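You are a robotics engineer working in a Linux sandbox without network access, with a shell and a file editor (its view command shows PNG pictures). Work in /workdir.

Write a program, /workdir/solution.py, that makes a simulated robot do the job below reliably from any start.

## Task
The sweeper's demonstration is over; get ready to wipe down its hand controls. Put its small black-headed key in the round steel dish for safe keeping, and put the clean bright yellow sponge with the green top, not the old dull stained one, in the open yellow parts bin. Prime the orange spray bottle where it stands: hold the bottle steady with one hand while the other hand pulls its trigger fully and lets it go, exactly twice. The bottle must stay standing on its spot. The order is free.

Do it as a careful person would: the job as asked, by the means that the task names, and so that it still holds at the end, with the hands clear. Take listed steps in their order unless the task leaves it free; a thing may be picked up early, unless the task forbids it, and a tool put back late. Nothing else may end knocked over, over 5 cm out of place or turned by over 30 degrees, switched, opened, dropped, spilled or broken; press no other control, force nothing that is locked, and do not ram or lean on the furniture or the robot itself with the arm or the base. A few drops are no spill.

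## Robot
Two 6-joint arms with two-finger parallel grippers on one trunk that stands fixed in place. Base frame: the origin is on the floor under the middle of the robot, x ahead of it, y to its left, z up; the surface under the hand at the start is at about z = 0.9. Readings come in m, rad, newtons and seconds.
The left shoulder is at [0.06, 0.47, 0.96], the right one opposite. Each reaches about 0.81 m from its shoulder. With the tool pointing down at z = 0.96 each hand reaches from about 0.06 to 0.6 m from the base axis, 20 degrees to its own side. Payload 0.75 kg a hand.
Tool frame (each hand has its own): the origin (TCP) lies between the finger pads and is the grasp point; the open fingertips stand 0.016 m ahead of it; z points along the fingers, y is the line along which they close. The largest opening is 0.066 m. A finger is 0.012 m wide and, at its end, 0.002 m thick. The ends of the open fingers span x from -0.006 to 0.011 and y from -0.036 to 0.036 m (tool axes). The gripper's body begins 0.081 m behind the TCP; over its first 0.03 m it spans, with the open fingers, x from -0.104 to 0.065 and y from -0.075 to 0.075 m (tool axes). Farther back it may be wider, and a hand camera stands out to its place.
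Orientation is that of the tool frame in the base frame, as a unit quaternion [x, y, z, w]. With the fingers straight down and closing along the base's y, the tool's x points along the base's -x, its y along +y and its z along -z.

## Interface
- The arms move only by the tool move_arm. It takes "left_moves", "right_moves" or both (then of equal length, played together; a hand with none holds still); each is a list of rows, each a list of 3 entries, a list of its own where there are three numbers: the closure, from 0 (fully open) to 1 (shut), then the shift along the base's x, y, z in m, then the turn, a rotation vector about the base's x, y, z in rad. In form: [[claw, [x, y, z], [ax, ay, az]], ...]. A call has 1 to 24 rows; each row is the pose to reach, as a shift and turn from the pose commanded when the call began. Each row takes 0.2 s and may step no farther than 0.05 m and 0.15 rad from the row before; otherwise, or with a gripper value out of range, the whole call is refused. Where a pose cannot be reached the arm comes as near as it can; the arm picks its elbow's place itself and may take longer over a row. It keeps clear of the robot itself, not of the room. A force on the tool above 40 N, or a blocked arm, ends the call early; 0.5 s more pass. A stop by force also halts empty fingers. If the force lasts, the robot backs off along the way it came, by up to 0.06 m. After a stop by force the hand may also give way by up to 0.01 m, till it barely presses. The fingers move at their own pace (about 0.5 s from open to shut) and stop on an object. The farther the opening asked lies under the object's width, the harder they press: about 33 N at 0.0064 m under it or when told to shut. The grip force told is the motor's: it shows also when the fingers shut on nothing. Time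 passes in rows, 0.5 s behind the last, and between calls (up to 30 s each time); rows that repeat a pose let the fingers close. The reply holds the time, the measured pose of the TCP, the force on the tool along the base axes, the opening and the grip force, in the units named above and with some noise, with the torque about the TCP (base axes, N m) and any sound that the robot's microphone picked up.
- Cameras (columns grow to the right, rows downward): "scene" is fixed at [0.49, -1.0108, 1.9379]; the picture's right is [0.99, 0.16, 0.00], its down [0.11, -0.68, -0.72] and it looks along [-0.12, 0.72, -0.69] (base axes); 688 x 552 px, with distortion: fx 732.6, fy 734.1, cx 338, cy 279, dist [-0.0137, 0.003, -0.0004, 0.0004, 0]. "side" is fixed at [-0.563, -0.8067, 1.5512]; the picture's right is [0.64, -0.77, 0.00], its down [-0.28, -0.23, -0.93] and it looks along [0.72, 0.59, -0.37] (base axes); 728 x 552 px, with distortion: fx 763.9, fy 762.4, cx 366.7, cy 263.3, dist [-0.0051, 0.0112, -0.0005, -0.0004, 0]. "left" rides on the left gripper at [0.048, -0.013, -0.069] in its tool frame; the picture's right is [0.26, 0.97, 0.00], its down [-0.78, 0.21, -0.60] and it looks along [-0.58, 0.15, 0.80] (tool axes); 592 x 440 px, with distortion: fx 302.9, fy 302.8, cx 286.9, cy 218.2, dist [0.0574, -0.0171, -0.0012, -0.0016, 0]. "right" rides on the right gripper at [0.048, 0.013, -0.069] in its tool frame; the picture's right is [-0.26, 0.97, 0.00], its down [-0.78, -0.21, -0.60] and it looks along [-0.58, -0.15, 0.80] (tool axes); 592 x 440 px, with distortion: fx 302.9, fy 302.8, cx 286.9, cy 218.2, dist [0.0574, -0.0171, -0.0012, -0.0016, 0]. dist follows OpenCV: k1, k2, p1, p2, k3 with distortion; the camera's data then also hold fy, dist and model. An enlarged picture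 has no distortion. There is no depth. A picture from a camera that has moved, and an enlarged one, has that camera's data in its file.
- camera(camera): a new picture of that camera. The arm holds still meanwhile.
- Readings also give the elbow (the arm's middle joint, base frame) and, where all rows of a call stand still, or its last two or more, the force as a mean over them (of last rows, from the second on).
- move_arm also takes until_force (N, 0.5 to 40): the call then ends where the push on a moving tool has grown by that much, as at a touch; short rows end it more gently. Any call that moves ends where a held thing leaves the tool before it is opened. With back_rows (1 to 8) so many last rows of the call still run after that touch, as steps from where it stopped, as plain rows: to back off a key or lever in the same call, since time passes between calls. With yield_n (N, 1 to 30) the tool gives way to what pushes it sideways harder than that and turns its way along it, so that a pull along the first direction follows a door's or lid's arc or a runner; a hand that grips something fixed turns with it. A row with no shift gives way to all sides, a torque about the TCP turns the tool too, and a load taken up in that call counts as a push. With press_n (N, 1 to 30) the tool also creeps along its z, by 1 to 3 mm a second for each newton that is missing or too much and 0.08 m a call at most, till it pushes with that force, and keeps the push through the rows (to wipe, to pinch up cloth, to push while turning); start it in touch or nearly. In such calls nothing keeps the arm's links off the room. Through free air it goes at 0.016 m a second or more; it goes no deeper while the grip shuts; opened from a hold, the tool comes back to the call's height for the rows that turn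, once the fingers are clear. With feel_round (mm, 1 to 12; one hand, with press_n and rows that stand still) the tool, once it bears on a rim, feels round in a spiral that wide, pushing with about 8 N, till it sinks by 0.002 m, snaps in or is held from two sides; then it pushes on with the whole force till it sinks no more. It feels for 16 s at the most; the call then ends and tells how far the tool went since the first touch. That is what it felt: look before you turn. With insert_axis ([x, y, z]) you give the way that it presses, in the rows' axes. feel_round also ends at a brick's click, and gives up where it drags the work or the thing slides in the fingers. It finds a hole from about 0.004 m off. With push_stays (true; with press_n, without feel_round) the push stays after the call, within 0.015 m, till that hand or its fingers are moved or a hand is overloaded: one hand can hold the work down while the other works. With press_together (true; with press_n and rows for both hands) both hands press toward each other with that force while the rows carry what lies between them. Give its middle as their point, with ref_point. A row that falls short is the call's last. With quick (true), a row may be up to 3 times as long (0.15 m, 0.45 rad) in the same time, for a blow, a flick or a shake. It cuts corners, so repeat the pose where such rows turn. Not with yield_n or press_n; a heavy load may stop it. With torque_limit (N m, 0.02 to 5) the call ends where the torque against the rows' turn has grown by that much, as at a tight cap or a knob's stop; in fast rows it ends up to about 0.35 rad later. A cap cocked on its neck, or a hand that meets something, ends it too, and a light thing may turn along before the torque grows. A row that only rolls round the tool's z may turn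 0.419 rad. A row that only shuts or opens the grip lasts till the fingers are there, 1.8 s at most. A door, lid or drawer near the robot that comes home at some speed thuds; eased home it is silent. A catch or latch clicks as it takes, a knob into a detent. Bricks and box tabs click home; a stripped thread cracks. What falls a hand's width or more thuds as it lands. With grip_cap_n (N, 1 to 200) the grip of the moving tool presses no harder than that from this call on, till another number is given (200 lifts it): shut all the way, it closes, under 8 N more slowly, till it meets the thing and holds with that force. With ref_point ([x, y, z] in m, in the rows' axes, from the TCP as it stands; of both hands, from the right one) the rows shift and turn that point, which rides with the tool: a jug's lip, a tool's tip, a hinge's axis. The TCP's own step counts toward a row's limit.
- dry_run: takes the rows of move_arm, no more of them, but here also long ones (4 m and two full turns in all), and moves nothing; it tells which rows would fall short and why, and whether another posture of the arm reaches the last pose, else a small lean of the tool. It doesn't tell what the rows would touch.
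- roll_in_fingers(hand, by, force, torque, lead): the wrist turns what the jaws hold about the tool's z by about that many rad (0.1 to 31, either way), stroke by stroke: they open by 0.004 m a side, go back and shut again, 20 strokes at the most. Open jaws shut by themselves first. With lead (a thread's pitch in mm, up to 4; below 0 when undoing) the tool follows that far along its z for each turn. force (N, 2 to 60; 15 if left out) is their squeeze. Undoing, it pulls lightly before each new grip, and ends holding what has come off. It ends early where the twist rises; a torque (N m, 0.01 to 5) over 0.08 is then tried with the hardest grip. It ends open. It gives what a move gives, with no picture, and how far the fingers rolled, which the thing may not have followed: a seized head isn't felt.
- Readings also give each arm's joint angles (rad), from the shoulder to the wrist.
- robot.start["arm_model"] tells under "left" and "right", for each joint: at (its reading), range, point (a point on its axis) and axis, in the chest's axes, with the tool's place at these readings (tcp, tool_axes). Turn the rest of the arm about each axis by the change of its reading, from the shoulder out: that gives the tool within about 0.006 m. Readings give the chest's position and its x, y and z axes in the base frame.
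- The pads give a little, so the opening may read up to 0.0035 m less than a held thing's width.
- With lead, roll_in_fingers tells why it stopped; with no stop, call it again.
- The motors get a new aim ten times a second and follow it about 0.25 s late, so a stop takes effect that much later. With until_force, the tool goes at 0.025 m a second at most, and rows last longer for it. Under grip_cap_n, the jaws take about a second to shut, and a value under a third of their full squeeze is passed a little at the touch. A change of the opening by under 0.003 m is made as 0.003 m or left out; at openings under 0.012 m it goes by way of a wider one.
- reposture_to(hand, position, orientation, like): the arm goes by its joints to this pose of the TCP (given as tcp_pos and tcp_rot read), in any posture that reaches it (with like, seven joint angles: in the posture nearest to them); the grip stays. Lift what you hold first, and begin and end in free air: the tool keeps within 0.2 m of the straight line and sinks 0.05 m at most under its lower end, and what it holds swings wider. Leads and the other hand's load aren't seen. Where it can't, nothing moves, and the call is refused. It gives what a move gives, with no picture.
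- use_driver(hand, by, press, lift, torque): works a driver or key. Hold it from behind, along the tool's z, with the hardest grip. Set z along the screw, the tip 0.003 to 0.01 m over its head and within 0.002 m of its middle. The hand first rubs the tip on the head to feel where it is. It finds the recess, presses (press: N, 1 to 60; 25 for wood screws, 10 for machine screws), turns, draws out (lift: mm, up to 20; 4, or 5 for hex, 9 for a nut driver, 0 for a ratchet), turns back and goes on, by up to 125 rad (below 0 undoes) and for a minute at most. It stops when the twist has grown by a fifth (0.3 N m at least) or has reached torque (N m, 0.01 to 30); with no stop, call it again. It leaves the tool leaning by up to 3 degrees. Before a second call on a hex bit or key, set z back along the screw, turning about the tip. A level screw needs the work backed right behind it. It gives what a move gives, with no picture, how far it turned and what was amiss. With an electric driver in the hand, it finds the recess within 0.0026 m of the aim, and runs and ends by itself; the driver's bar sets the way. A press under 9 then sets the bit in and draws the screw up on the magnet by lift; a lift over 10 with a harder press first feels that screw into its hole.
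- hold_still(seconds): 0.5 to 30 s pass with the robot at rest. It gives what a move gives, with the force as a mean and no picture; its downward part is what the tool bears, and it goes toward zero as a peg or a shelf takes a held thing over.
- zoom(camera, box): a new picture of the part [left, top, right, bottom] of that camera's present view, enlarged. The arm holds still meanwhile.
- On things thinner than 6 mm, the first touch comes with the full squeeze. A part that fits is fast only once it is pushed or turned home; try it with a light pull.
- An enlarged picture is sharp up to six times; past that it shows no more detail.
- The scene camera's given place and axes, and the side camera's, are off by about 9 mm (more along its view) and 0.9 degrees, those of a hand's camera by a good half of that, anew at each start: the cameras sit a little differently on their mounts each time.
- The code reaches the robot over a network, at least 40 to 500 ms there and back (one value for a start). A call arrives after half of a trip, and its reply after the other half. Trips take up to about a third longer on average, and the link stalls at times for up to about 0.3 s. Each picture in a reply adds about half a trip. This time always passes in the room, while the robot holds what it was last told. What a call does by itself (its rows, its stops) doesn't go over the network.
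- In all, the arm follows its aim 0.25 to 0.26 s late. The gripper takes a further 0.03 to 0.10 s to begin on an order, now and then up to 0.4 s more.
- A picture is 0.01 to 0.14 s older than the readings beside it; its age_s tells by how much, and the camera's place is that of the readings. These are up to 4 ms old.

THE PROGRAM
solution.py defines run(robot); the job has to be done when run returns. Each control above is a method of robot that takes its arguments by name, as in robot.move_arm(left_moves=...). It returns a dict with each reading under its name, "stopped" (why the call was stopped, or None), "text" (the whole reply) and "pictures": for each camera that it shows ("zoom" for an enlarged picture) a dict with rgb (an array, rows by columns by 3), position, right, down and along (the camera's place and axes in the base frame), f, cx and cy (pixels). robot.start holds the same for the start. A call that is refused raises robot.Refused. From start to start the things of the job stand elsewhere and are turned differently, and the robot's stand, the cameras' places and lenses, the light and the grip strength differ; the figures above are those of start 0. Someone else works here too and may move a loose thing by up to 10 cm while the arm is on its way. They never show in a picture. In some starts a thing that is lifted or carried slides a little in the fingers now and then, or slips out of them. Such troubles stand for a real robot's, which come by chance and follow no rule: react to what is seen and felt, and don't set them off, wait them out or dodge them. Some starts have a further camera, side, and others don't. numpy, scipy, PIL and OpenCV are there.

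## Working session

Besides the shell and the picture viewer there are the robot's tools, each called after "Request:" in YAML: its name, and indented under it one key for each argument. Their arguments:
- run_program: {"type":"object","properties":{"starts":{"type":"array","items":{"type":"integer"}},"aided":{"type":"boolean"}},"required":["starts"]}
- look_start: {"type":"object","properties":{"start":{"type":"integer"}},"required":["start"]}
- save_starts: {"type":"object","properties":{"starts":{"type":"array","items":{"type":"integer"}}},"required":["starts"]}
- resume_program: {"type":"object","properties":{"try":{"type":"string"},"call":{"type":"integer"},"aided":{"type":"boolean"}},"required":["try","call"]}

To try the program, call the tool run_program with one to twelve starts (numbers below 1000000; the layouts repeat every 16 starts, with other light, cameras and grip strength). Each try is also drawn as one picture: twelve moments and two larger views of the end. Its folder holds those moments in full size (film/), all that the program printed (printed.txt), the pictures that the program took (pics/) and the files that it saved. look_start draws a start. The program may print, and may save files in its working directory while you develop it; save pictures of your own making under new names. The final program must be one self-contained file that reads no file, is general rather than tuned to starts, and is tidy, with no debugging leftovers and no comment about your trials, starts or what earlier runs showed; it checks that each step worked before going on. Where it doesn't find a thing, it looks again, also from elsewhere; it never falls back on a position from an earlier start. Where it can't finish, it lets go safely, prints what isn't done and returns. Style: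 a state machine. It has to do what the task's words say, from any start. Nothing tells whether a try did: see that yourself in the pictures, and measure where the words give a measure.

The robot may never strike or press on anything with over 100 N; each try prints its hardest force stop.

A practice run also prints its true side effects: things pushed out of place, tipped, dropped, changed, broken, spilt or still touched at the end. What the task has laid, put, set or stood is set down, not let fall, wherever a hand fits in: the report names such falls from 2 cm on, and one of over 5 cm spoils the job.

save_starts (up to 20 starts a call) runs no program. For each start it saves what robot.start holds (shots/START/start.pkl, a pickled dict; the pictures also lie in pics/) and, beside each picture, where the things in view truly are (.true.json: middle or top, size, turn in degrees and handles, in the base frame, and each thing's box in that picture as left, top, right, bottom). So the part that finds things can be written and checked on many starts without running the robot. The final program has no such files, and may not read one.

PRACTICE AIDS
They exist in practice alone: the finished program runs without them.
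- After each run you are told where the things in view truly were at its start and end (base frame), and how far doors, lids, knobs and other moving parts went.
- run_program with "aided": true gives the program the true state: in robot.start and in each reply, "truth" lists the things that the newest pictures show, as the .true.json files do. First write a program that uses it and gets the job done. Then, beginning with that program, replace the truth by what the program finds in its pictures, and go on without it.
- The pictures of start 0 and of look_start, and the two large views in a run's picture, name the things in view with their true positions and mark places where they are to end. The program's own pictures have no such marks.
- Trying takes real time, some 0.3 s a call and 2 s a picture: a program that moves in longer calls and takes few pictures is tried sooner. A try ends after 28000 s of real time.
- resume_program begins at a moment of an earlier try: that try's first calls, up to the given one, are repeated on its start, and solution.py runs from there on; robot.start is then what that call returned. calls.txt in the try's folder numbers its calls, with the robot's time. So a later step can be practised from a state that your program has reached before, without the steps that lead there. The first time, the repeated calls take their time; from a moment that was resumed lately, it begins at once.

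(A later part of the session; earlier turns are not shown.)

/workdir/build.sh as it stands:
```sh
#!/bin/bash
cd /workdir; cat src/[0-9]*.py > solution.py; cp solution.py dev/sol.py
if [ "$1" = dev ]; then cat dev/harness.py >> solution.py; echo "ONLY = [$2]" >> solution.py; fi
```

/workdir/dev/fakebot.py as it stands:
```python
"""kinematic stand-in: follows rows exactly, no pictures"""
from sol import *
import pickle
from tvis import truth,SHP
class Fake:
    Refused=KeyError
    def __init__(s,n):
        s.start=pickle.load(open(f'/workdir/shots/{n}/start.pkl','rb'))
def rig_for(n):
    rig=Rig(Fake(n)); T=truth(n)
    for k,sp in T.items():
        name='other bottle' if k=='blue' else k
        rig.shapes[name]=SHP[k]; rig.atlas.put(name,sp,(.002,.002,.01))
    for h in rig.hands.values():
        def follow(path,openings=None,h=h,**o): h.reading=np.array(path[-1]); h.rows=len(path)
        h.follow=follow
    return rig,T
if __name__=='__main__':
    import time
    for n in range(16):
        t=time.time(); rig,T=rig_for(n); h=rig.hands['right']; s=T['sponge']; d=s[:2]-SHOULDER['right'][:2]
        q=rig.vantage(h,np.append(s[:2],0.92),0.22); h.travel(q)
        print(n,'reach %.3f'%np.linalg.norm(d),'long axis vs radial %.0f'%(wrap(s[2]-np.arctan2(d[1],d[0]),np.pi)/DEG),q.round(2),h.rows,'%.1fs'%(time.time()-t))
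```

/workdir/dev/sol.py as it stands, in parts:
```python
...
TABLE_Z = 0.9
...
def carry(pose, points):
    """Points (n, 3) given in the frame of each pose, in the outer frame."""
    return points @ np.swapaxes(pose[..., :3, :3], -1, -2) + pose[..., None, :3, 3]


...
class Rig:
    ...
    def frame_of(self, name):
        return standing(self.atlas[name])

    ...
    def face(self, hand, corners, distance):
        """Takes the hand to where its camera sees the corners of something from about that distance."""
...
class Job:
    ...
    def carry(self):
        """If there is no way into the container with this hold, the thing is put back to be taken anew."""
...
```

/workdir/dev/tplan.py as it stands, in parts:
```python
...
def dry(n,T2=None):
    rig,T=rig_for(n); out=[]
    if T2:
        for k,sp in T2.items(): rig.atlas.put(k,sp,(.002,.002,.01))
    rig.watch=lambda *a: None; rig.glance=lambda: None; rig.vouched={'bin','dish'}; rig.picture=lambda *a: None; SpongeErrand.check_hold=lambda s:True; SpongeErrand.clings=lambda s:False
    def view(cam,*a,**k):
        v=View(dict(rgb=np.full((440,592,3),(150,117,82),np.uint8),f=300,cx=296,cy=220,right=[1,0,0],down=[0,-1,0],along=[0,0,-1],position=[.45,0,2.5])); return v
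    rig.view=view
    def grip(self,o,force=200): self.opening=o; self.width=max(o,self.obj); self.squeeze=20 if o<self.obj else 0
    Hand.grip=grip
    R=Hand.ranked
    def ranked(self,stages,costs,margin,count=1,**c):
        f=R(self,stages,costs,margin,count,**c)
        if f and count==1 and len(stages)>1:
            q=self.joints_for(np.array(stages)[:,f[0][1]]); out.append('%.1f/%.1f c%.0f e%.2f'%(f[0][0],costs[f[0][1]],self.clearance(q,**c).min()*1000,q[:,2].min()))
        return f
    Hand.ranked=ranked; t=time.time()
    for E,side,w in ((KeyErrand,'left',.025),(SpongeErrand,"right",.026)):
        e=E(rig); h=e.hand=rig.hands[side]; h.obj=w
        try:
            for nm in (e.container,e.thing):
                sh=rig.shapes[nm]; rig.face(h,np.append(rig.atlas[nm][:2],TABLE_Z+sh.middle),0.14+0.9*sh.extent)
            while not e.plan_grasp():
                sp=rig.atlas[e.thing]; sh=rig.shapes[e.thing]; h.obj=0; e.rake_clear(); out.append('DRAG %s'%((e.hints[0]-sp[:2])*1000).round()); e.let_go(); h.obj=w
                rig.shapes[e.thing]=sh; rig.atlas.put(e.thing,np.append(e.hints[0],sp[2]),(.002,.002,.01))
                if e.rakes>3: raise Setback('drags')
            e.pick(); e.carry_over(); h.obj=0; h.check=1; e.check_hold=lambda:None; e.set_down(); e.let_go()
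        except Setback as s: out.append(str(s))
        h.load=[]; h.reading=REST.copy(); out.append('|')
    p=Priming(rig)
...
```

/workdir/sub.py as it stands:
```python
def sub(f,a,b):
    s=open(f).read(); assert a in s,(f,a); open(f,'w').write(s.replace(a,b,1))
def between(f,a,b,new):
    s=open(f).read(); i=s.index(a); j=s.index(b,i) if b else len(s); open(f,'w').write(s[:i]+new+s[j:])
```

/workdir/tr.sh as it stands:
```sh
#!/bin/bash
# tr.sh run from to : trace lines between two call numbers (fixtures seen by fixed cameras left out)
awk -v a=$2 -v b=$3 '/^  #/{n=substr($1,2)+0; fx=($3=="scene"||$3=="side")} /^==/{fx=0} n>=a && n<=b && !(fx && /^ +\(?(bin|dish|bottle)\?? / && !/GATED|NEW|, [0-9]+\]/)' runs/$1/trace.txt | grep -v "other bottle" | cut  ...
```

```bash
cd /workdir && python - <<'EOF'
from sub import *
f='dev/tplan.py'
sub(f,"rig.face(h,np.append(rig.atlas[nm][:2],TABLE_Z+sh.middle),0.14+0.9*sh.extent)","rig.face(h,carry(rig.frame_of(nm),sh.bounds),0.14+0.9*sh.extent)")
sub(f," rig.vouched={'bin','dish'};","")
EOF
cd dev && time python tplan.py 0 1 2 3 4 5 6 7 8 9 10 11 12 13 14 15 2>&1 | tail -30
```

```text
0 0.1/0.0 c42 e1.39 0.1/0.0 c30 e1.85 | 0.8/0.5 c18 e2.03 1.7/1.3 c19 e1.96 | pull r az -96 dip 6 cam d; hold az 180 dip -0 z 138 cam d apart 23 e1.12 1.30 w0.52 0.61 4.1s
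1 0.2/0.1 c33 e1.91 0.2/0.0 c19 e1.80 | 1.2/0.8 c17 e1.35 2.0/1.5 c16 e1.58 | pull r az -90 dip 6 cam d; hold az 180 dip -0 z 138 cam d apart 24 e1.37 2.10 w0.37 1.04 6.5s
2 0.2/0.1 c27 e1.63 0.1/0.0 c23 e1.92 | 0.4/0.3 c23 e1.88 1.6/0.6 c13 e1.87 | pull l az -102 dip 12 cam d; hold az -10 dip -0 z 150 cam d apart 23 e1.38 1.05 w1.05 1.02 4.1s
3 0.2/0.0 c28 e1.10 0.1/0.0 c23 e1.46 | 2.1/2.0 c20 e1.02 2.5/2.3 c21 e1.26 | pull l az -102 dip 6 cam d; hold az 0 dip 10 z 139 cam u apart 29 e1.11 1.22 w0.86 0.50 5.2s
4 0.1/0.0 c45 e1.07 0.1/0.0 c25 e1.38 | 0.8/0.4 c17 e1.33 2.2/1.8 c19 e1.64 | pull r az 90 dip -0 cam d; hold az -30 dip -0 z 162 cam u apart 16 e0.89 1.09 w1.27 0.58 6.5s
5 0.2/0.0 c24 e1.29 0.1/0.0 c23 e1.26 | 0.5/0.4 c21 e1.88 2.4/0.8 c9 e1.08 | pull r az 102 dip 24 cam d; hold az -10 dip -0 z 162 cam u apart 22 e0.87 1.49 w0.50 0.83 5.6s
6 1.9/1.2 c12 e1.58 DRAG [-70.   0.] 0.1/0.0 c28 e1.58 0.3/0.2 c23 e1.02 | 0.4/0.3 c21 e1.80 1.6/0.7 c13 e1.54 | pull r az -96 dip 6 cam d; hold az 180 dip -0 z 138 cam d apart 23 e1.37 1.52 w0.71 1.10 5.0s
7 0.1/0.0 c25 e1.56 0.1/0.0 c30 e1.30 | 0.4/0.3 c23 e1.52 1.7/0.8 c13 e1.27 | pull l az 102 dip 18 cam d; hold az -170 dip -0 z 150 cam d apart 23 e1.45 0.91 w0.62 0.63 4.7s
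8 0.1/0.0 c27 e0.97 0.1/0.0 c25 e1.18 | 0.3/0.3 c23 e1.27 1.6/0.7 c13 e1.09 | pull l az 96 dip 6 cam d; hold az 180 dip -0 z 138 cam d apart 22 e1.08 1.20 w0.75 0.75 4.1s
9 0.1/0.0 c30 e1.74 0.1/0.0 c29 e1.89 | 0.5/0.4 c21 e1.40 2.2/1.9 c19 e1.52 | pull r az 102 dip 6 cam d; hold az 0 dip 10 z 139 cam u apart 29 e1.72 1.99 w0.51 0.81 6.3s
10 0.2/0.0 c22 e1.76 0.1/0.0 c23 e1.43 | 0.6/0.5 c20 e1.07 2.6/1.1 c10 e1.56 | pull l az -102 dip 6 cam d; hold az 40 dip -0 z 162 cam u apart 23 e1.31 0.79 w1.51 0.36 6.8s
11 0.2/0.1 c25 e1.37 0.2/0.0 c19 e1.34 | 2.0/0.2 c9 e0.88 2.8/1.3 c10 e1.09 | pull r az -84 dip -6 cam d; hold az 170 dip -0 z 138 cam d apart 18 e0.62 1.92 w0.33 0.97 5.6s
12 0.1/0.0 c46 e1.34 0.2/0.1 c29 e0.94 | 1.7/0.8 c14 e0.89 2.0/1.5 c16 e1.44 | pull l az 90 dip 12 cam d; hold az 180 dip 10 z 139 cam d apart 16 e0.92 0.89 w0.44 0.59 5.5s
13 0.1/0.0 c50 e1.39 0.1/0.0 c29 e1.33 | 0.4/0.3 c23 e1.39 1.6/0.7 c13 e1.82 | pull r az -90 dip 12 cam d; hold az -170 dip -0 z 150 cam d apart 18 e0.99 0.99 w0.72 0.64 4.3s
14 0.1/0.0 c26 e1.27 0.1/0.1 c25 e1.00 | 1.8/1.3 c20 e0.87 3.2/1.1 c7 e1.11 | pull l az 114 dip -6 cam u; hold az -80 dip -0 z 174 cam d apart 18 e0.90 1.01 w1.38 0.52 6.9s
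15 4.1/2.4 c9 e1.61 1.7/1.4 c15 e2.03 DRAG [-70.   0.] 0.1/0.0 c50 e1.94 0.1/0.0 c30 e1.18 | 1.7/1.3 c19 e0.93 2.2/1.6 c16 e1.68 | pull r az 96 dip 6 cam d; hold az 0 dip 10 z 139 cam u apart 24 e0.98 1.69 w0.58 0.52 6.7s
real	1m29.618s
user	1m28.102s
sys	0m0.967s
```

```bash
cd /workdir; ./build.sh dev
```

```text
(no output)
```

Request:
run_program:
  starts: [32,33,34,35,36,38,39,40,41,42,43,44]

```text
start 32: the program ran to its end; ended at 245 s after 189 calls; force stops 0; side effects: none; picture: runs/032_start32/film.png
truly, at the start (base frame, m): sweeper key middle [0.37, 0.099, 0.903], turned -180.0 degrees; steel parts dish middle [0.366, 0.245, 0.921], turned 78.0 degrees; sponge middle [0.35, -0.114, 0.916]; parts bin middle [0.404, -0.361, 0.962], turned 154.0 degrees; degreaser spray middle [0.574, 0.002, 1.035], turned -62.0 degrees; degreaser spray trigger middle [0.557, 0.035, 1.125], turned to -0.0 degrees (shut 0.0, open 20.0); glass cleaner spray trigger middle [0.586, -0.533, 1.125], turned to -0.0 degrees (shut 0.0, open 20.0); glass cleaner spray middle [0.62, -0.52, 1.035], turned 20.0 degrees; measuring jug middle [0.64, 0.52, 0.972], turned -80.0 degrees
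truly, at the end (base frame, m): sweeper key middle [0.364, 0.242, 0.917], turned -164.0 degrees; steel parts dish middle [0.366, 0.245, 0.921], turned 78.0 degrees; sponge middle [0.415, -0.344, 0.92]; parts bin middle [0.411, -0.348, 0.962], turned 154.0 degrees; degreaser spray middle [0.576, 0.003, 1.035], turned -62.0 degrees; degreaser spray trigger middle [0.559, 0.035, 1.125], turned to -0.0 degrees (shut 0.0, open 20.0); glass cleaner spray trigger middle [0.586, -0.533, 1.125], turned to -0.0 degrees (shut 0.0, open 20.0); glass cleaner spray middle [0.62, -0.52, 1.035], turned 20.0 degrees; measuring jug middle [0.64, 0.52, 0.972], turned -80.0 degrees
truly, parts that move: degreaser spray trigger turns from 0 (shut) to 20 (open) degrees: -0 at the start, -0 to 20 on the way, -0 at the end; glass cleaner spray trigger turns from 0 (shut) to 20 (open) degrees: -0 at the start, -0 to -0 on the way, -0 at the end
The job is done.
max force 24 heard [(151, 'click'), (167, 'click')]

start 33: the program ran to its end; ended at 260 s after 190 calls; force stops 0; side effects: none; picture: runs/032_start33/film.png
truly, at the start (base frame, m): sweeper key middle [0.37, 0.199, 0.903], turned -180.0 degrees; steel parts dish middle [0.463, 0.348, 0.921], turned -165.0 degrees; sponge middle [0.515, -0.085, 0.916]; parts bin middle [0.413, -0.301, 0.962], turned -3.0 degrees; degreaser spray middle [0.408, 0.11, 1.035], turned -16.0 degrees; degreaser spray trigger middle [0.372, 0.12, 1.125], turned to -0.0 degrees (shut 0.0, open 20.0); glass cleaner spray trigger middle [0.586, -0.433, 1.125], turned to -0.0 degrees (shut 0.0, open 20.0); glass cleaner spray middle [0.62, -0.42, 1.035], turned 20.0 degrees
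truly, at the end (base frame, m): sweeper key middle [0.39, 0.392, 0.917], turned -150.0 degrees; steel parts dish middle [0.388, 0.394, 0.921], turned -170.0 degrees; sponge middle [0.406, -0.362, 0.92]; parts bin middle [0.413, -0.301, 0.962], turned -3.0 degrees; degreaser spray middle [0.408, 0.109, 1.035], turned -16.0 degrees; degreaser spray trigger middle [0.373, 0.119, 1.125], turned to -0.0 degrees (shut 0.0, open 20.0); glass cleaner spray trigger middle [0.586, -0.433, 1.125], turned to -0.0 degrees (shut 0.0, open 20.0); glass cleaner spray middle [0.62, -0.42, 1.035], turned 20.0 degrees; measuring jug middle [0.64, 0.62, 0.972], turned -80.0 degrees
truly, parts that move: degreaser spray trigger turns from 0 (shut) to 20 (open) degrees: -0 at the start, -0 to 20 on the way, -0 at the end; glass cleaner spray trigger turns from 0 (shut) to 20 (open) degrees: -0 at the start, -0 to -0 on the way, -0 at the end
FIND: the dish has been moved
The job is done.
max force 23 heard [(155, 'click'), (170, 'click')]

start 34: the program ran to its end; ended at 247 s after 187 calls; force stops 0; side effects: none; picture: runs/032_start34/film.png
truly, at the start (base frame, m): sweeper key middle [0.37, 0.099, 0.903], turned -180.0 degrees; steel parts dish middle [0.434, 0.299, 0.921], turned 72.0 degrees; sponge middle [0.402, -0.116, 0.916]; parts bin middle [0.413, -0.347, 0.962], turned 70.0 degrees; degreaser spray middle [0.491, 0.054, 1.035], turned -77.0 degrees; degreaser spray trigger middle [0.483, 0.09, 1.125], turned to -0.0 degrees (shut 0.0, open 20.0); glass cleaner spray trigger middle [0.586, -0.533, 1.125], turned to -0.0 degrees (shut 0.0, open 20.0); glass cleaner spray middle [0.62, -0.52, 1.035], turned 20.0 degrees; measuring jug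 middle [0.64, 0.52, 0.972], turned -80.0 degrees
truly, at the end (base frame, m): sweeper key middle [0.434, 0.296, 0.917], turned 172.0 degrees; steel parts dish middle [0.434, 0.299, 0.921], turned 72.0 degrees; sponge middle [0.441, -0.347, 0.92]; parts bin middle [0.417, -0.348, 0.962], turned 70.0 degrees; degreaser spray middle [0.493, 0.056, 1.035], turned -78.0 degrees; degreaser spray trigger middle [0.485, 0.092, 1.125], turned to -0.0 degrees (shut 0.0, open 20.0); glass cleaner spray trigger middle [0.586, -0.533, 1.125], turned to -0.0 degrees (shut 0.0, open 20.0); glass cleaner spray middle [0.62, -0.52, 1.035], turned 20.0 degrees; measuring jug middle [0.64, 0.52, 0.972], turned -80.0 degrees
truly, parts that move: degreaser spray trigger turns from 0 (shut) to 20 (open) degrees: -0 at the start, -0 to 20 on the way, -0 at the end; glass cleaner spray trigger turns from 0 (shut) to 20 (open) degrees: -0 at the start, -0 to -0 on the way, -0 at the end
PICK: the key is not in the fingers
The job is done.
max force 26 heard [(155, 'click'), (169, 'click')]

start 35: the program ran to its end; ended at 287 s after 195 calls; force stops 0; side effects: none; picture: runs/032_start35/film.png
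truly, at the start (base frame, m): sweeper key middle [0.47, 0.099, 0.903], turned -180.0 degrees; steel parts dish middle [0.512, 0.304, 0.921], turned 32.0 degrees; sponge middle [0.588, -0.168, 0.916]; parts bin middle [0.508, -0.399, 0.962], turned -160.0 degrees; degreaser spray middle [0.553, 0.029, 1.035], turned -155.0 degrees; degreaser spray trigger middle [0.586, 0.045, 1.125], turned to -0.0 degrees (shut 0.0, open 20.0); glass cleaner spray trigger middle [0.686, -0.533, 1.125], turned to -0.0 degrees (shut 0.0, open 20.0)
truly, at the end (base frame, m): sweeper key middle [0.513, 0.302, 0.917], turned -168.0 degrees; steel parts dish middle [0.512, 0.304, 0.921], turned 32.0 degrees; sponge middle [0.529, -0.426, 0.92]; parts bin middle [0.508, -0.399, 0.962], turned -160.0 degrees; degreaser spray middle [0.554, 0.03, 1.035], turned -154.0 degrees; degreaser spray trigger middle [0.587, 0.046, 1.125], turned to -0.0 degrees (shut 0.0, open 20.0); glass cleaner spray trigger middle [0.686, -0.533, 1.125], turned to -0.0 degrees (shut 0.0, open 20.0)
truly, parts that move: degreaser spray trigger turns from 0 (shut) to 20 (open) degrees: -0 at the start, -0 to 20 on the way, -0 at the end; glass cleaner spray trigger turns from 0 (shut) to 20 (open) degrees: -0 at the start, -0 to -0 on the way, -0 at the end
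The job is done.
max force 26 heard [(163, 'click'), (175, 'click')]

start 36: the program ran to its end; ended at 202 s after 170 calls; force stops 0; side effects: none; picture: runs/032_start36/film.png
truly, at the start (base frame, m): sweeper key middle [0.47, 0.099, 0.903], turned -180.0 degrees; steel parts dish middle [0.518, 0.282, 0.921], turned -136.0 degrees; sponge middle [0.593, -0.181, 0.916]; parts bin middle [0.489, -0.411, 0.962], turned -40.0 degrees; degreaser spray middle [0.546, -0.064, 1.035], turned -176.0 degrees; degreaser spray trigger middle [0.583, -0.062, 1.125], turned to -0.0 degrees (shut 0.0, open 20.0); glass cleaner spray trigger middle [0.686, -0.533, 1.125], turned to -0.0 degrees (shut 0.0, open 20.0)
truly, at the end (base frame, m): sweeper key middle [0.518, 0.281, 0.917], turned -160.0 degrees; steel parts dish middle [0.518, 0.282, 0.921], turned -136.0 degrees; sponge middle [0.456, -0.465, 0.92]; parts bin middle [0.489, -0.411, 0.962], turned -40.0 degrees; degreaser spray middle [0.549, -0.063, 1.035], turned -178.0 degrees; degreaser spray trigger middle [0.585, -0.062, 1.125], turned to -0.0 degrees (shut 0.0, open 20.0); glass cleaner spray trigger middle [0.686, -0.533, 1.125], turned to -0.0 degrees (shut 0.0, open 20.0)
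truly, parts that move: degreaser spray trigger turns from 0 (shut) to 20 (open) degrees: -0 at the start, -0 to 20 on the way, -0 at the end; glass cleaner spray trigger turns from 0 (shut) to 20 (open) degrees: -0 at the start, -0 to -0 on the way, -0 at the end
The job is done.
max force 29 heard [(134, 'click'), (149, 'click')]

start 38: the program ran to its end; ended at 225 s after 193 calls; force stops 0; side effects: none; picture: runs/032_start38/film.png
truly, at the start (base frame, m): sweeper key middle [0.47, 0.149, 0.903], turned -180.0 degrees; steel parts dish middle [0.571, 0.182, 0.921], turned 5.0 degrees; sponge middle [0.439, -0.14, 0.916]; parts bin middle [0.51, -0.362, 0.962], turned 95.0 degrees; degreaser spray middle [0.474, 0.035, 1.035], turned -4.0 degrees; degreaser spray trigger middle [0.437, 0.037, 1.125], turned to -0.0 degrees (shut 0.0, open 20.0); glass cleaner spray trigger middle [0.686, -0.483, 1.125], turned to -0.0 degrees (shut 0.0, open 20.0)
truly, at the end (base frame, m): sweeper key middle [0.608, 0.227, 0.917], turned -137.0 degrees; steel parts dish middle [0.606, 0.227, 0.921], turned 9.0 degrees; sponge middle [0.564, -0.345, 0.92]; parts bin middle [0.51, -0.362, 0.962], turned 94.0 degrees; degreaser spray middle [0.475, 0.034, 1.035], turned -4.0 degrees; degreaser spray trigger middle [0.438, 0.036, 1.125], turned to -0.0 degrees (shut 0.0, open 20.0); glass cleaner spray trigger middle [0.686, -0.483, 1.125], turned to -0.0 degrees (shut 0.0, open 20.0)
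truly, parts that move: degreaser spray trigger turns from 0 (shut) to 20 (open) degrees: -0 at the start, -0 to 20 on the way, -0 at the end; glass cleaner spray trigger turns from 0 (shut) to 20 (open) degrees: -0 at the start, -0 to -0 on the way, -0 at the end
MAKE_ROOM: the dish has been moved
The job is done.
max force 25 heard [(160, 'click'), (174, 'click')]

start 39: the program ran to its end; ended at 242 s after 169 calls; force stops 0; side effects: none; picture: runs/032_start39/film.png
truly, at the start (base frame, m): sweeper key middle [0.42, 0.199, 0.903], turned -180.0 degrees; steel parts dish middle [0.521, 0.302, 0.921], turned 3.0 degrees; sponge middle [0.491, -0.098, 0.916]; parts bin middle [0.512, -0.345, 0.962], turned 1.0 degrees; degreaser spray middle [0.544, 0.083, 1.035], turned 13.0 degrees; degreaser spray trigger middle [0.508, 0.075, 1.125], turned to -0.0 degrees (shut 0.0, open 20.0); glass cleaner spray trigger middle [0.636, -0.433, 1.125], turned to -0.0 degrees (shut 0.0, open 20.0); glass cleaner spray middle [0.67, -0.42, 1.035], turned 20.0 degrees
truly, at the end (base frame, m): sweeper key middle [0.521, 0.301, 0.917], turned -161.0 degrees; steel parts dish middle [0.521, 0.302, 0.921], turned 3.0 degrees; sponge middle [0.511, -0.388, 0.92]; parts bin middle [0.512, -0.345, 0.962], turned 1.0 degrees; degreaser spray middle [0.545, 0.085, 1.035], turned 14.0 degrees; degreaser spray trigger middle [0.509, 0.076, 1.125], turned to -0.0 degrees (shut 0.0, open 20.0); glass cleaner spray trigger middle [0.636, -0.433, 1.125], turned to -0.0 degrees (shut 0.0, open 20.0); glass cleaner spray middle [0.67, -0.42, 1.035], turned 20.0 degrees
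truly, parts that move: degreaser spray trigger turns from 0 (shut) to 20 (open) degrees: -0 at the start, -0 to 20 on the way, -0 at the end; glass cleaner spray trigger turns from 0 (shut) to 20 (open) degrees: -0 at the start, -0 to -0 on the way, -0 at the end
The job is done.
max force 24 heard [(134, 'click'), (149, 'click')]

start 40: the program ran to its end; ended at 207 s after 180 calls; force stops 0; side effects: none; picture: runs/032_start40/film.png
truly, at the start (base frame, m): sweeper key middle [0.52, 0.149, 0.903], turned -180.0 degrees; steel parts dish middle [0.562, 0.313, 0.921], turned -66.0 degrees; sponge middle [0.49, -0.164, 0.916]; parts bin middle [0.543, -0.396, 0.962], turned -37.0 degrees; degreaser spray middle [0.56, 0.01, 1.035], turned 72.0 degrees; degreaser spray trigger middle [0.549, -0.025, 1.125], turned to -0.0 degrees (shut 0.0, open 20.0); glass cleaner spray trigger middle [0.736, -0.483, 1.125], turned to -0.0 degrees (shut 0.0, open 20.0)
truly, at the end (base frame, m): sweeper key middle [0.563, 0.312, 0.917], turned -164.0 degrees; steel parts dish middle [0.562, 0.313, 0.921], turned -66.0 degrees; sponge middle [0.529, -0.443, 0.92]; parts bin middle [0.535, -0.406, 0.962], turned -37.0 degrees; degreaser spray middle [0.561, 0.01, 1.035], turned 72.0 degrees; degreaser spray trigger middle [0.55, -0.024, 1.125], turned to -0.0 degrees (shut 0.0, open 20.0); glass cleaner spray trigger middle [0.736, -0.483, 1.125], turned to -0.0 degrees (shut 0.0, open 20.0)
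truly, parts that move: degreaser spray trigger turns from 0 (shut) to 20 (open) degrees: -0 at the start, -0 to 20 on the way, -0 at the end; glass cleaner spray trigger turns from 0 (shut) to 20 (open) degrees: -0 at the start, -0 to -0 on the way, -0 at the end
The job is done.
max force 27 heard [(148, 'click'), (162, 'click')]

start 41: the program ran to its end; ended at 221 s after 168 calls; force stops 0; side effects: none; picture: runs/032_start41/film.png
truly, at the start (base frame, m): sweeper key middle [0.37, 0.199, 0.903], turned -180.0 degrees; steel parts dish middle [0.413, 0.364, 0.921], turned -42.0 degrees; sponge middle [0.499, -0.07, 0.916]; parts bin middle [0.406, -0.284, 0.962], turned 70.0 degrees; degreaser spray middle [0.365, 0.039, 1.035], turned 153.0 degrees; degreaser spray trigger middle [0.398, 0.022, 1.125], turned to -0.0 degrees (shut 0.0, open 20.0); glass cleaner spray trigger middle [0.586, -0.433, 1.125], turned to -0.0 degrees (shut 0.0, open 20.0); glass cleaner spray middle [0.62, -0.42, 1.035], turned 20.0 degrees; measuring jug middle [0.64, 0.62, 0.972], turned -80.0 degrees; torch middle [0.63, 0.33, 0.922], turned -90.0 degrees
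truly, at the end (base frame, m): sweeper key middle [0.414, 0.363, 0.917], turned -149.0 degrees; steel parts dish middle [0.413, 0.364, 0.921], turned -42.0 degrees; sponge middle [0.451, -0.291, 0.92]; parts bin middle [0.406, -0.284, 0.962], turned 70.0 degrees; degreaser spray middle [0.366, 0.038, 1.035], turned 153.0 degrees; degreaser spray trigger middle [0.399, 0.021, 1.125], turned to -0.0 degrees (shut 0.0, open 20.0); glass cleaner spray trigger middle [0.586, -0.433, 1.125], turned to -0.0 degrees (shut 0.0, open 20.0); glass cleaner spray middle [0.62, -0.42, 1.035], turned 20.0 degrees
truly, parts that move: degreaser spray trigger turns from 0 (shut) to 20 (open) degrees: -0 at the start, -0 to 20 on the way, -0 at the end; glass cleaner spray trigger turns from 0 (shut) to 20 (open) degrees: -0 at the start, -0 to -0 on the way, -0 at the end
The job is done.
max force 20 heard [(135, 'click'), (148, 'click')]

start 42: the program ran to its end; ended at 263 s after 189 calls; force stops 0; side effects: none; picture: runs/032_start42/film.png
truly, at the start (base frame, m): sweeper key middle [0.42, 0.249, 0.903], turned -180.0 degrees; steel parts dish middle [0.545, 0.459, 0.921], turned 165.0 degrees; sponge middle [0.492, -0.048, 0.916]; parts bin middle [0.445, -0.228, 0.962], turned 87.0 degrees; degreaser spray middle [0.487, 0.167, 1.035], turned -178.0 degrees; degreaser spray trigger middle [0.524, 0.169, 1.125], turned to -0.0 degrees (shut 0.0, open 20.0); glass cleaner spray trigger middle [0.636, -0.383, 1.125], turned to -0.0 degrees (shut 0.0, open 20.0); glass cleaner spray middle [0.67, -0.37, 1.035], turned 20.0 degrees
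truly, at the end (base frame, m): sweeper key middle [0.546, 0.457, 0.917], turned -162.0 degrees; steel parts dish middle [0.545, 0.459, 0.921], turned 166.0 degrees; sponge middle [0.502, -0.235, 0.92]; parts bin middle [0.445, -0.228, 0.962], turned 87.0 degrees; degreaser spray middle [0.488, 0.168, 1.035], turned -174.0 degrees; degreaser spray trigger middle [0.524, 0.172, 1.125], turned to -0.0 degrees (shut 0.0, open 20.0); glass cleaner spray trigger middle [0.636, -0.383, 1.125], turned to -0.0 degrees (shut 0.0, open 20.0); glass cleaner spray middle [0.67, -0.37, 1.035], turned 20.0 degrees
truly, parts that move: degreaser spray trigger turns from 0 (shut) to 20 (open) degrees: -0 at the start, -0 to 20 on the way, -0 at the end; glass cleaner spray trigger turns from 0 (shut) to 20 (open) degrees: -0 at the start, -0 to -0 on the way, -0 at the end; charger switch turns from 0 (shut) to 90 (open) degrees: 0 at the start, 0 to 0 on the way, 0 at the end
The job is done.
max force 25 heard [(154, 'click'), (168, 'click')]

start 43: the program ran to its end; ended at 294 s after 183 calls; force stops 0; side effects: none; picture: runs/032_start43/film.png
truly, at the start (base frame, m): sweeper key middle [0.52, 0.249, 0.903], turned -180.0 degrees; steel parts dish middle [0.557, 0.464, 0.921], turned -149.0 degrees; sponge middle [0.546, -0.036, 0.916]; parts bin middle [0.549, -0.237, 0.962], turned -12.0 degrees; degreaser spray middle [0.51, 0.157, 1.035], turned -54.0 degrees; degreaser spray trigger middle [0.488, 0.187, 1.125], turned to -0.0 degrees (shut 0.0, open 20.0); glass cleaner spray trigger middle [0.736, -0.383, 1.125], turned to -0.0 degrees (shut 0.0, open 20.0)
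truly, at the end (base frame, m): sweeper key middle [0.565, 0.463, 0.917], turned -162.0 degrees; steel parts dish middle [0.557, 0.464, 0.921], turned -149.0 degrees; sponge middle [0.558, -0.186, 0.92]; parts bin middle [0.549, -0.237, 0.962], turned -12.0 degrees; degreaser spray middle [0.51, 0.156, 1.035], turned -56.0 degrees; degreaser spray trigger middle [0.49, 0.186, 1.125], turned to -0.0 degrees (shut 0.0, open 20.0)
truly, parts that move: degreaser spray trigger turns from 0 (shut) to 20 (open) degrees: -0 at the start, -0 to 20 on the way, -0 at the end; glass cleaner spray trigger turns from 0 (shut) to 20 (open) degrees: -0 at the start, -0 to -0 on the way, -0 at the end
The job is done.
max force 28 heard [(146, 'click'), (163, 'click')]

start 44: the program ran to its end; ended at 251 s after 190 calls; force stops 0; side effects: none; picture: runs/032_start44/film.png
truly, at the start (base frame, m): sweeper key middle [0.47, 0.199, 0.903], turned -180.0 degrees; steel parts dish middle [0.585, 0.321, 0.921], turned -169.0 degrees; sponge middle [0.586, -0.124, 0.916]; parts bin middle [0.491, -0.364, 0.962], turned -158.0 degrees; degreaser spray middle [0.614, 0.007, 1.035], turned 66.0 degrees; degreaser spray trigger middle [0.599, -0.027, 1.125], turned to -0.0 degrees (shut 0.0, open 20.0); glass cleaner spray trigger middle [0.686, -0.433, 1.125], turned to -0.0 degrees (shut 0.0, open 20.0)
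truly, at the end (base frame, m): sweeper key middle [0.585, 0.32, 0.917], turned -149.0 degrees; steel parts dish middle [0.585, 0.321, 0.921], turned -169.0 degrees; sponge middle [0.472, -0.327, 0.92]; parts bin middle [0.491, -0.364, 0.962], turned -158.0 degrees; degreaser spray middle [0.615, 0.005, 1.035], turned 66.0 degrees; degreaser spray trigger middle [0.6, -0.028, 1.125], turned to -0.0 degrees (shut 0.0, open 20.0); glass cleaner spray trigger middle [0.686, -0.433, 1.125], turned to -0.0 degrees (shut 0.0, open 20.0)
truly, parts that move: degreaser spray trigger turns from 0 (shut) to 20 (open) degrees: -0 at the start, -0 to 20 on the way, -0 at the end; glass cleaner spray trigger turns from 0 (shut) to 20 (open) degrees: -0 at the start, -0 to -0 on the way, -0 at the end
The job is done.
max force 31 heard [(151, 'click'), (169, 'click')]
```

```bash
cd /workdir && grep -n "==" runs/032_start34/trace.txt | head -14; ./tr.sh 032_start34 14 48 170
```

```text
1:== SURVEY NoneType at call 0, 0 s
11:== CALIBRATE NoneType at call 0, 0 s
25:== CHOOSE NoneType at call 8, 7 s
26:== FIND KeyErrand at call 8, 7 s
58:== PICK KeyErrand at call 17, 13 s
92:== RECOVER KeyErrand at call 30, 36 s
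95:== CHOOSE KeyErrand at call 32, 39 s
96:== FIND KeyErrand at call 32, 39 s
129:== PICK KeyErrand at call 41, 48 s
155:== CARRY KeyErrand at call 53, 68 s
176:== SET_DOWN KeyErrand at call 59, 73 s
183:== FIND KeyErrand at call 64, 80 s
195:== CHOOSE KeyErrand at call 68, 82 s
202:== FIND SpongeErrand at call 70, 87 s
  #14 zoom scene
     key NEW 0.75 0.98 246 [0.0 0.0 -0.0|0.0 0.0 0.0] at 0.375 0.112 -91 chi [0]
     plan left cost 0.24 own 0.18 clear [44.] q [-0.8   0.29  1.38 -0.16  1.4  -0.96] 0.0s
  #15 l 9 rows tcp [0.356 0.123 1.012] w 66.1 g 0 F 8 q [-0.81  0.27  1.38 -0.13  1.4  -0.94]  
  #16 camera scene
     key 0.75 0.81 56 [-0.6 -1.0 0.0|-0.0 -0.0 -0.4] at 0.374 0.111 -91 chi [0]
     sponge 0.95 0.83 192 [-0.1 0.2 -0.3|0.0 -0.0 0.1] at 0.406 -0.118 128 chi [0]
  #17 camera left
     key 0.98 1.00 230 [-2.8 -2.4 -5.1|0.1 0.1 0.7] at 0.372 0.109 -90 chi [1]
     bottle 0.97 0.03 300 [0.4 -2.4 0.1|-0.1 0.0 0.8] at 0.494 0.049 104 chi [0]
     dish 0.97 0.26 165 [-1.3 -4.8 0.7|0.1 -0.2 -0.6] at 0.436 0.296 -0 chi [1]
     plan left cost 0.20 own 0.12 clear [50. 44. 38. 30. 27.] q [-0.78  0.22  1.63 -0.24  0.99  0.9 ] 0.1s
== PICK KeyErrand at call 17, 13 s
  #18 l 2 rows tcp [0.355 0.122 1.01 ] w 43.9 g 0 F 4 q [-0.81  0.28  1.38 -0.13  1.4  -0.95]  
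  #19 l 11 rows tcp [0.351 0.126 1.08 ] w 43.9 g 0 F 8 q [-0.8   0.07  1.46 -0.17  1.25 -0.28]  
  #20 camera scene
     key 0.63 1.00 68 [1.0 -1.4 -0.1|-0.0 -0.0 -0.7] at 0.373 0.112 -91 chi [0]
     sponge 0.96 0.83 194 [-0.1 0.2 -0.3|0.0 -0.0 0.0] at 0.404 -0.117 128 chi [0]
  #21 l 11 rows tcp [0.371 0.107 0.977] w 43.9 g 0 F 8 q [-0.78  0.22  1.61 -0.22  0.99  0.94]  
  #22 camera scene
     (key? 0.37 0.59 33 in sight 0.50)
     sponge 0.96 0.83 194 [-0.0 0.2 -0.2|0.0 -0.0 0.0] at 0.404 -0.117 128 chi [0]
  #23 camera left
     key 0.76 1.00 228 [-0.0 -0.8 -4.3|0.2 0.1 -0.9] at 0.372 0.112 -91 chi [0]
     (sponge? 0.03 1.00 112 in sight 1.00)
     bin 0.74 1.00 814 [-0.5 6.3 5.5|-0.7 -0.7 178.4] at 0.414 -0.343 158 chi [2]
  #24 l 4 rows tcp [0.368 0.105 0.934] w 43.9 g 0 F 7 q [-0.8   0.29  1.65 -0.21  0.94  0.94]  
     settle miss (tool) [ 0.8  1.6 -0.2]
  #25 camera left
     key 0.68 1.00 220 [0.1 -2.4 -1.9|-0.0 -0.0 -0.7] at 0.370 0.110 -91 chi [1]
     (sponge? None in sight 1.00)
     (bin? 0.39 0.63 260 in sight 0.56)
  #26 l 5 rows tcp [0.37  0.105 0.918] w 43.6 g 0 F 20 q [-0.79  0.33  1.64 -0.22  0.94  0.94]  
  #27 l 1 rows tcp [0.37  0.105 0.918] w 43.9 g 0 F 13 q [-0.8   0.33  1.64 -0.21  0.94  0.94]  
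  #28 l 2 rows tcp [0.37  0.105 0.918] w 40.1 g 5 F 11 q [-0.79  0.33  1.64 -0.22  0.94  0.95]  
  #29 l 2 rows tcp [0.371 0.106 0.918] w 25.0 g 24 F 11 q [-0.79  0.33  1.64 -0.21  0.94  0.95]  
  #30 l 5 rows tcp [0.369 0.105 0.952] w 0.0 g 18 F 7 q [-0.8   0.25  1.65 -0.21  0.94  0.94]  stopped in row 5 (left hand): the held thing left the tool; the commanded p
!! setback
== RECOVER KeyErrand at call 30, 36 s
  #31 l 2 rows tcp [0.368 0.106 0.952] w 65.7 g 0 F 9 q [-0.8   0.25  1.65 -0.21  0.95  0.94]  
  #32 l 2 rows tcp [0.369 0.106 0.983] w 65.7 g 0 F 9 q [-0.8   0.19  1.64 -0.2   0.95  0.94]  
== CHOOSE KeyErrand at call 32, 39 s
== FIND KeyErrand at call 32, 39 s
     plan left cost 0.23 own 0.23 clear [50.] q [-0.4   0.01  1.37 -0.    1.76  0.02] 0.1s
  #33 l 15 rows tcp [0.393 0.327 1.129] w 65.7 g 0 F 10 q [-0.43  0.    1.34  0.04  1.74  0.04]  
  #34 camera scene
     sponge 0.95 0.83 192 [0.0 0.2 -0.2|0.0 -0.0 0.0] at 0.403 -0.117 128 chi [0]
  #35 camera left
     dish 0.92 0.93 482 [-1.2 3.7 10.3|-0.1 -0.4 -1.0] at 0.434 0.304 -0 chi [3]
  #36 camera left
     inside False
  #37 camera scene
     sponge 0.95 0.83 192 [0.0 0.2 -0.2|0.0 -0.0 0.0] at 0.403 -0.117 128 chi [0]
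  #38 zoom scene
     key NEW 0.72 1.00 240 [0.0 0.0 -0.0|0.0 0.0 0.0] at 0.377 0.112 -95 chi [0]
     plan left cost 0.25 own 0.21 clear [46.] q [-0.93  0.31  1.36  0.16  1.4   0.44] 0.0s
  #39 l 13 rows tcp [0.362 0.115 1.013] w 65.7 g 0 F 6 q [-0.94  0.29  1.36  0.19  1.38  0.46]  
  #40 camera scene
     key 0.71 1.00 68 [-0.4 -0.8 0.0|-0.0 -0.0 -0.1] at 0.377 0.111 -96 chi [0]
     sponge 0.95 0.83 192 [0.1 0.3 -0.2|0.0 -0.0 0.0] at 0.403 -0.117 128 chi [0]
  #41 camera left
     key 0.97 1.00 222 [-2.0 -0.2 -2.8|0.1 0.1 0.6] at 0.375 0.111 -95 chi [0]
     bottle 0.75 0.04 240 [1.3 -0.6 -1.1|-0.0 0.1 0.3] at 0.492 0.052 103 chi [0]
     sponge 0.76 1.00 289 [-0.9 -1.8 -4.4|0.6 -0.0 -0.4] at 0.401 -0.119 128 chi [1]
     bin 0.85 0.39 445 [-1.1 -3.7 -0.4|0.0 0.1 -179.6] at 0.412 -0.353 160 chi [0]
     plan left cost 0.34 own 0.21 clear [50. 45. 37. 29. 25.] q [-0.77  0.22  1.65 -0.24  0.97 -2.25] 0.1s
== PICK KeyErrand at call 41, 48 s
  #42 l 2 rows tcp [0.362 0.115 1.012] w 43.7 g 0 F 4 q [-0.94  0.29  1.36  0.19  1.38  0.46]  
  #43 l 17 rows tcp [0.358 0.119 1.07 ] w 43.7 g 0 F 9 q [-0.88  0.1   1.46  0.04  1.22 -0.65]  
  #44 camera scene
     key 0.69 1.00 70 [1.0 0.0 -0.0|0.0 -0.0 -0.0] at 0.376 0.111 -95 chi [0]
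     sponge 0.95 0.83 192 [0.2 0.2 -0.2|0.0 -0.0 0.0] at 0.402 -0.117 128 chi [0]
  #45 l 17 rows tcp [0.375 0.109 0.975] w 43.7 g 0 F 7 q [-0.79  0.22  1.62 -0.19  0.97 -2.23]  
  #46 camera scene
     (key? 0.49 0.57 38 in sight 0.42)
     sponge 0.95 0.83 192 [0.2 0.3 -0.2|0.0 -0.0 0.0] at 0.402 -0.117 128 chi [0]
  #47 camera left
     key 0.98 1.00 284 [-0.0 2.3 -0.2|0.0 -0.0 0.2] at 0.375 0.113 -95 chi [0]
  #48 l 4 rows tcp [0.375 0.113 0.935] w 43.7 g 0 F 9 q [-0.78  0.29  1.65 -0.21  0.95 -2.21]  
     settle miss (tool) [ 0.8 -0.2  0.5]
```

```bash
cd /workdir && for s in 32 40; do a=$(grep "== CARRY Sponge" runs/032_start$s/trace.txt | head -1 | sed 's/.*call \([0-9]*\),.*/\1/'); ./tr.sh 032_start$s $a $((a+22)) 150; echo; done
```

```text
  #73 camera right
     held fit 0.80 0.40 475 [-1.  4.  0. -3.  3.  4.]
     held None centre in tool [ 0.9 -0.8 15.3]
== CARRY SpongeErrand at call 73, 88 s
  #74 r 5 rows tcp [ 0.335 -0.125  1.049] w 15.9 g 11 F 11 q [ 0.86 -0.18  2.03  0.21  0.47 -2.33]  
  #75 camera scene
     plan right cost 1.89 own 1.73 clear [23. 24. 23.] q [ 0.39 -0.06  2.   -0.14  1.05 -2.29] 3.9s
  #76 r 12 rows tcp [ 0.37  -0.374  1.097] w 15.9 g 10 F 12 q [ 0.39 -0.48  2.02 -0.18  1.02 -2.29]  
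  #77 camera scene
  #78 camera right
     held fit 0.79 0.41 480 [ 1. -2. -0. -1. -1. -2.]
     held None centre in tool [ 0.  -1.8 17.1]
  #79 camera right
     bottle 0.83 0.23 200 [3.8 0.1 0.2|0.0 -0.0 -0.3] at 0.578 0.003 116 chi [0]
  #80 camera scene
== SET_DOWN SpongeErrand at call 80, 96 s
  #81 r 7 rows tcp [ 0.398 -0.363  1.004] w 15.9 g 10 F 9 q [ 0.39 -0.19  2.   -0.17  1.02 -2.3 ]  
     settle miss (tool) [-0.9 -0.7 -0. ]
  #82 r 10 rows tcp [ 0.4   -0.362  0.94 ] w 15.2 g 11 F 12 q [ 0.4  -0.03  2.04 -0.19  0.97 -2.27]  
  #83 r 2 rows tcp [ 0.4   -0.362  0.937] w 15.2 g 10 F 13 q [ 0.39 -0.02  2.04 -0.18  0.96 -2.29]  
  #84 r 2 rows tcp [ 0.4   -0.363  0.936] w 65.8 g 0 F 12 q [ 0.38 -0.02  2.04 -0.18  0.96 -2.3 ]  
  #85 r 4 rows tcp [ 0.4   -0.361  0.962] w 66.0 g 0 F 14 q [ 0.39 -0.1   2.05 -0.17  0.96 -2.3 ]  
  #86 camera right
  #87 r 2 rows tcp [ 0.399 -0.361  0.962] w 36.1 g 0 F 14 q [ 0.39 -0.1   2.05 -0.17  0.96 -2.3 ]  
  #88 camera right
  #89 r 2 rows tcp [ 0.398 -0.361  0.962] w 66.0 g 0 F 6 q [ 0.39 -0.1   2.05 -0.17  0.96 -2.3 ]  
     clings False
  #90 r 2 rows tcp [ 0.398 -0.362  0.962] w 66.0 g 0 F 6 q [ 0.39 -0.1   2.05 -0.17  0.96 -2.3 ]  
  #91 r 5 rows tcp [ 0.388 -0.366  1.049] w 66.0 g 0 F 13 q [ 0.39 -0.35  2.05 -0.18  0.96 -2.29]  
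== FIND SpongeErrand at call 91, 113 s
     plan right cost 0.50 own 0.47 clear [50.] q [ 0.49 -0.39  1.47 -0.03  1.88  0.69] 0.0s
  #92 r 14 rows tcp [ 0.35  -0.359  1.126] w 66.0 g 0 F 10 q [ 0.45 -0.36  1.76 -0.13  1.42 -0.8 ]  
  #93 camera scene
  #94 r 14 rows tcp [ 0.286 -0.365  1.201] w 66.0 g 0 F 10 q [ 0.5  -0.37  1.47 -0.08  1.87  0.7 ]  
  #95 camera scene

  #76 camera right
     held fit 0.28 0.32 270 [-1. 11.  1. -2. -0.  5.]
     held None centre in tool [ 2.7 -7.  14.4]
== CARRY SpongeErrand at call 76, 74 s
  #77 r 5 rows tcp [ 0.474 -0.159  1.048] w 15.3 g 12 F 6 q [ 0.83  0.31  1.31 -0.55  1.22  0.01]  
  #78 camera scene
     plan right cost 1.59 own 0.70 clear [13. 13. 16.] q [ 0.16  0.6   1.08 -0.13  1.59  0.81] 3.3s
  #79 r 10 rows tcp [ 0.508 -0.288  1.122] w 15.3 g 11 F 23 q [ 0.53  0.2   1.19 -0.36  1.4   0.4 ]  
  #80 camera scene
  #81 r 10 rows tcp [ 0.533 -0.417  1.098] w 15.3 g 11 F 10 q [ 0.16  0.29  1.07 -0.12  1.58  0.83]  
  #82 camera scene
  #83 camera right
     held fit 0.37 0.35 360 [-1.  9.  1. -4. -1.  4.]
     held None centre in tool [ 2.7 -7.  14.4]
  #84 camera right
     bin 0.48 0.15 215 [-4.8 -16.4 -3.2|-0.0 0.2 -177.3] at 0.536 -0.412 -124 chi [5]
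  #85 camera scene
== SET_DOWN SpongeErrand at call 85, 84 s
  #86 r 9 rows tcp [ 0.548 -0.425  0.981] w 15.3 g 11 F 23 q [ 0.15  0.5   1.12 -0.14  1.56  0.81]  
  #87 r 1 rows tcp [ 0.548 -0.422  0.987] w 15.3 g 12 F 9 q [ 0.15  0.49  1.12 -0.14  1.56  0.81]  
     settle miss (tool) [-1.  -1.4  0.2]
  #88 r 9 rows tcp [ 0.549 -0.423  0.936] w 15.0 g 12 F 18 q [ 0.15  0.59  1.13 -0.13  1.54  0.82]  
  #89 r 3 rows tcp [ 0.549 -0.422  0.93 ] w 15.3 g 12 F 19 q [ 0.15  0.59  1.14 -0.14  1.52  0.82]  
  #90 r 2 rows tcp [ 0.55  -0.42   0.933] w 65.6 g 0 F 12 q [ 0.16  0.59  1.14 -0.14  1.52  0.82]  
  #91 r 4 rows tcp [ 0.547 -0.423  0.951] w 65.6 g 0 F 27 q [ 0.15  0.55  1.15 -0.14  1.53  0.82]  
  #92 camera right
  #93 r 2 rows tcp [ 0.546 -0.424  0.952] w 35.7 g 0 F 10 q [ 0.15  0.54  1.15 -0.14  1.52  0.82]  
  #94 camera right
  #95 r 2 rows tcp [ 0.546 -0.424  0.952] w 65.6 g 0 F 11 q [ 0.15  0.54  1.15 -0.14  1.52  0.82]  
     clings False
  #96 r 2 rows tcp [ 0.546 -0.424  0.952] w 65.6 g 0 F 10 q [ 0.15  0.54  1.15 -0.14  1.52  0.82]  
  #97 r 5 rows tcp [ 0.54  -0.425  1.041] w 65.6 g 0 F 20 q [ 0.15  0.36  1.15 -0.14  1.52  0.82]  
== FIND SpongeErrand at call 97, 101 s
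     plan right cost 0.39 own 0.30 clear [50.] q [ 0.24  0.03  1.03 -0.02  1.91  0.6 ] 0.0s
  #98 r 8 rows tcp [ 0.417 -0.39   1.207] w 65.6 g 0 F 5 q [ 0.23  0.03  1.03 -0.02  1.9   0.61]  
```

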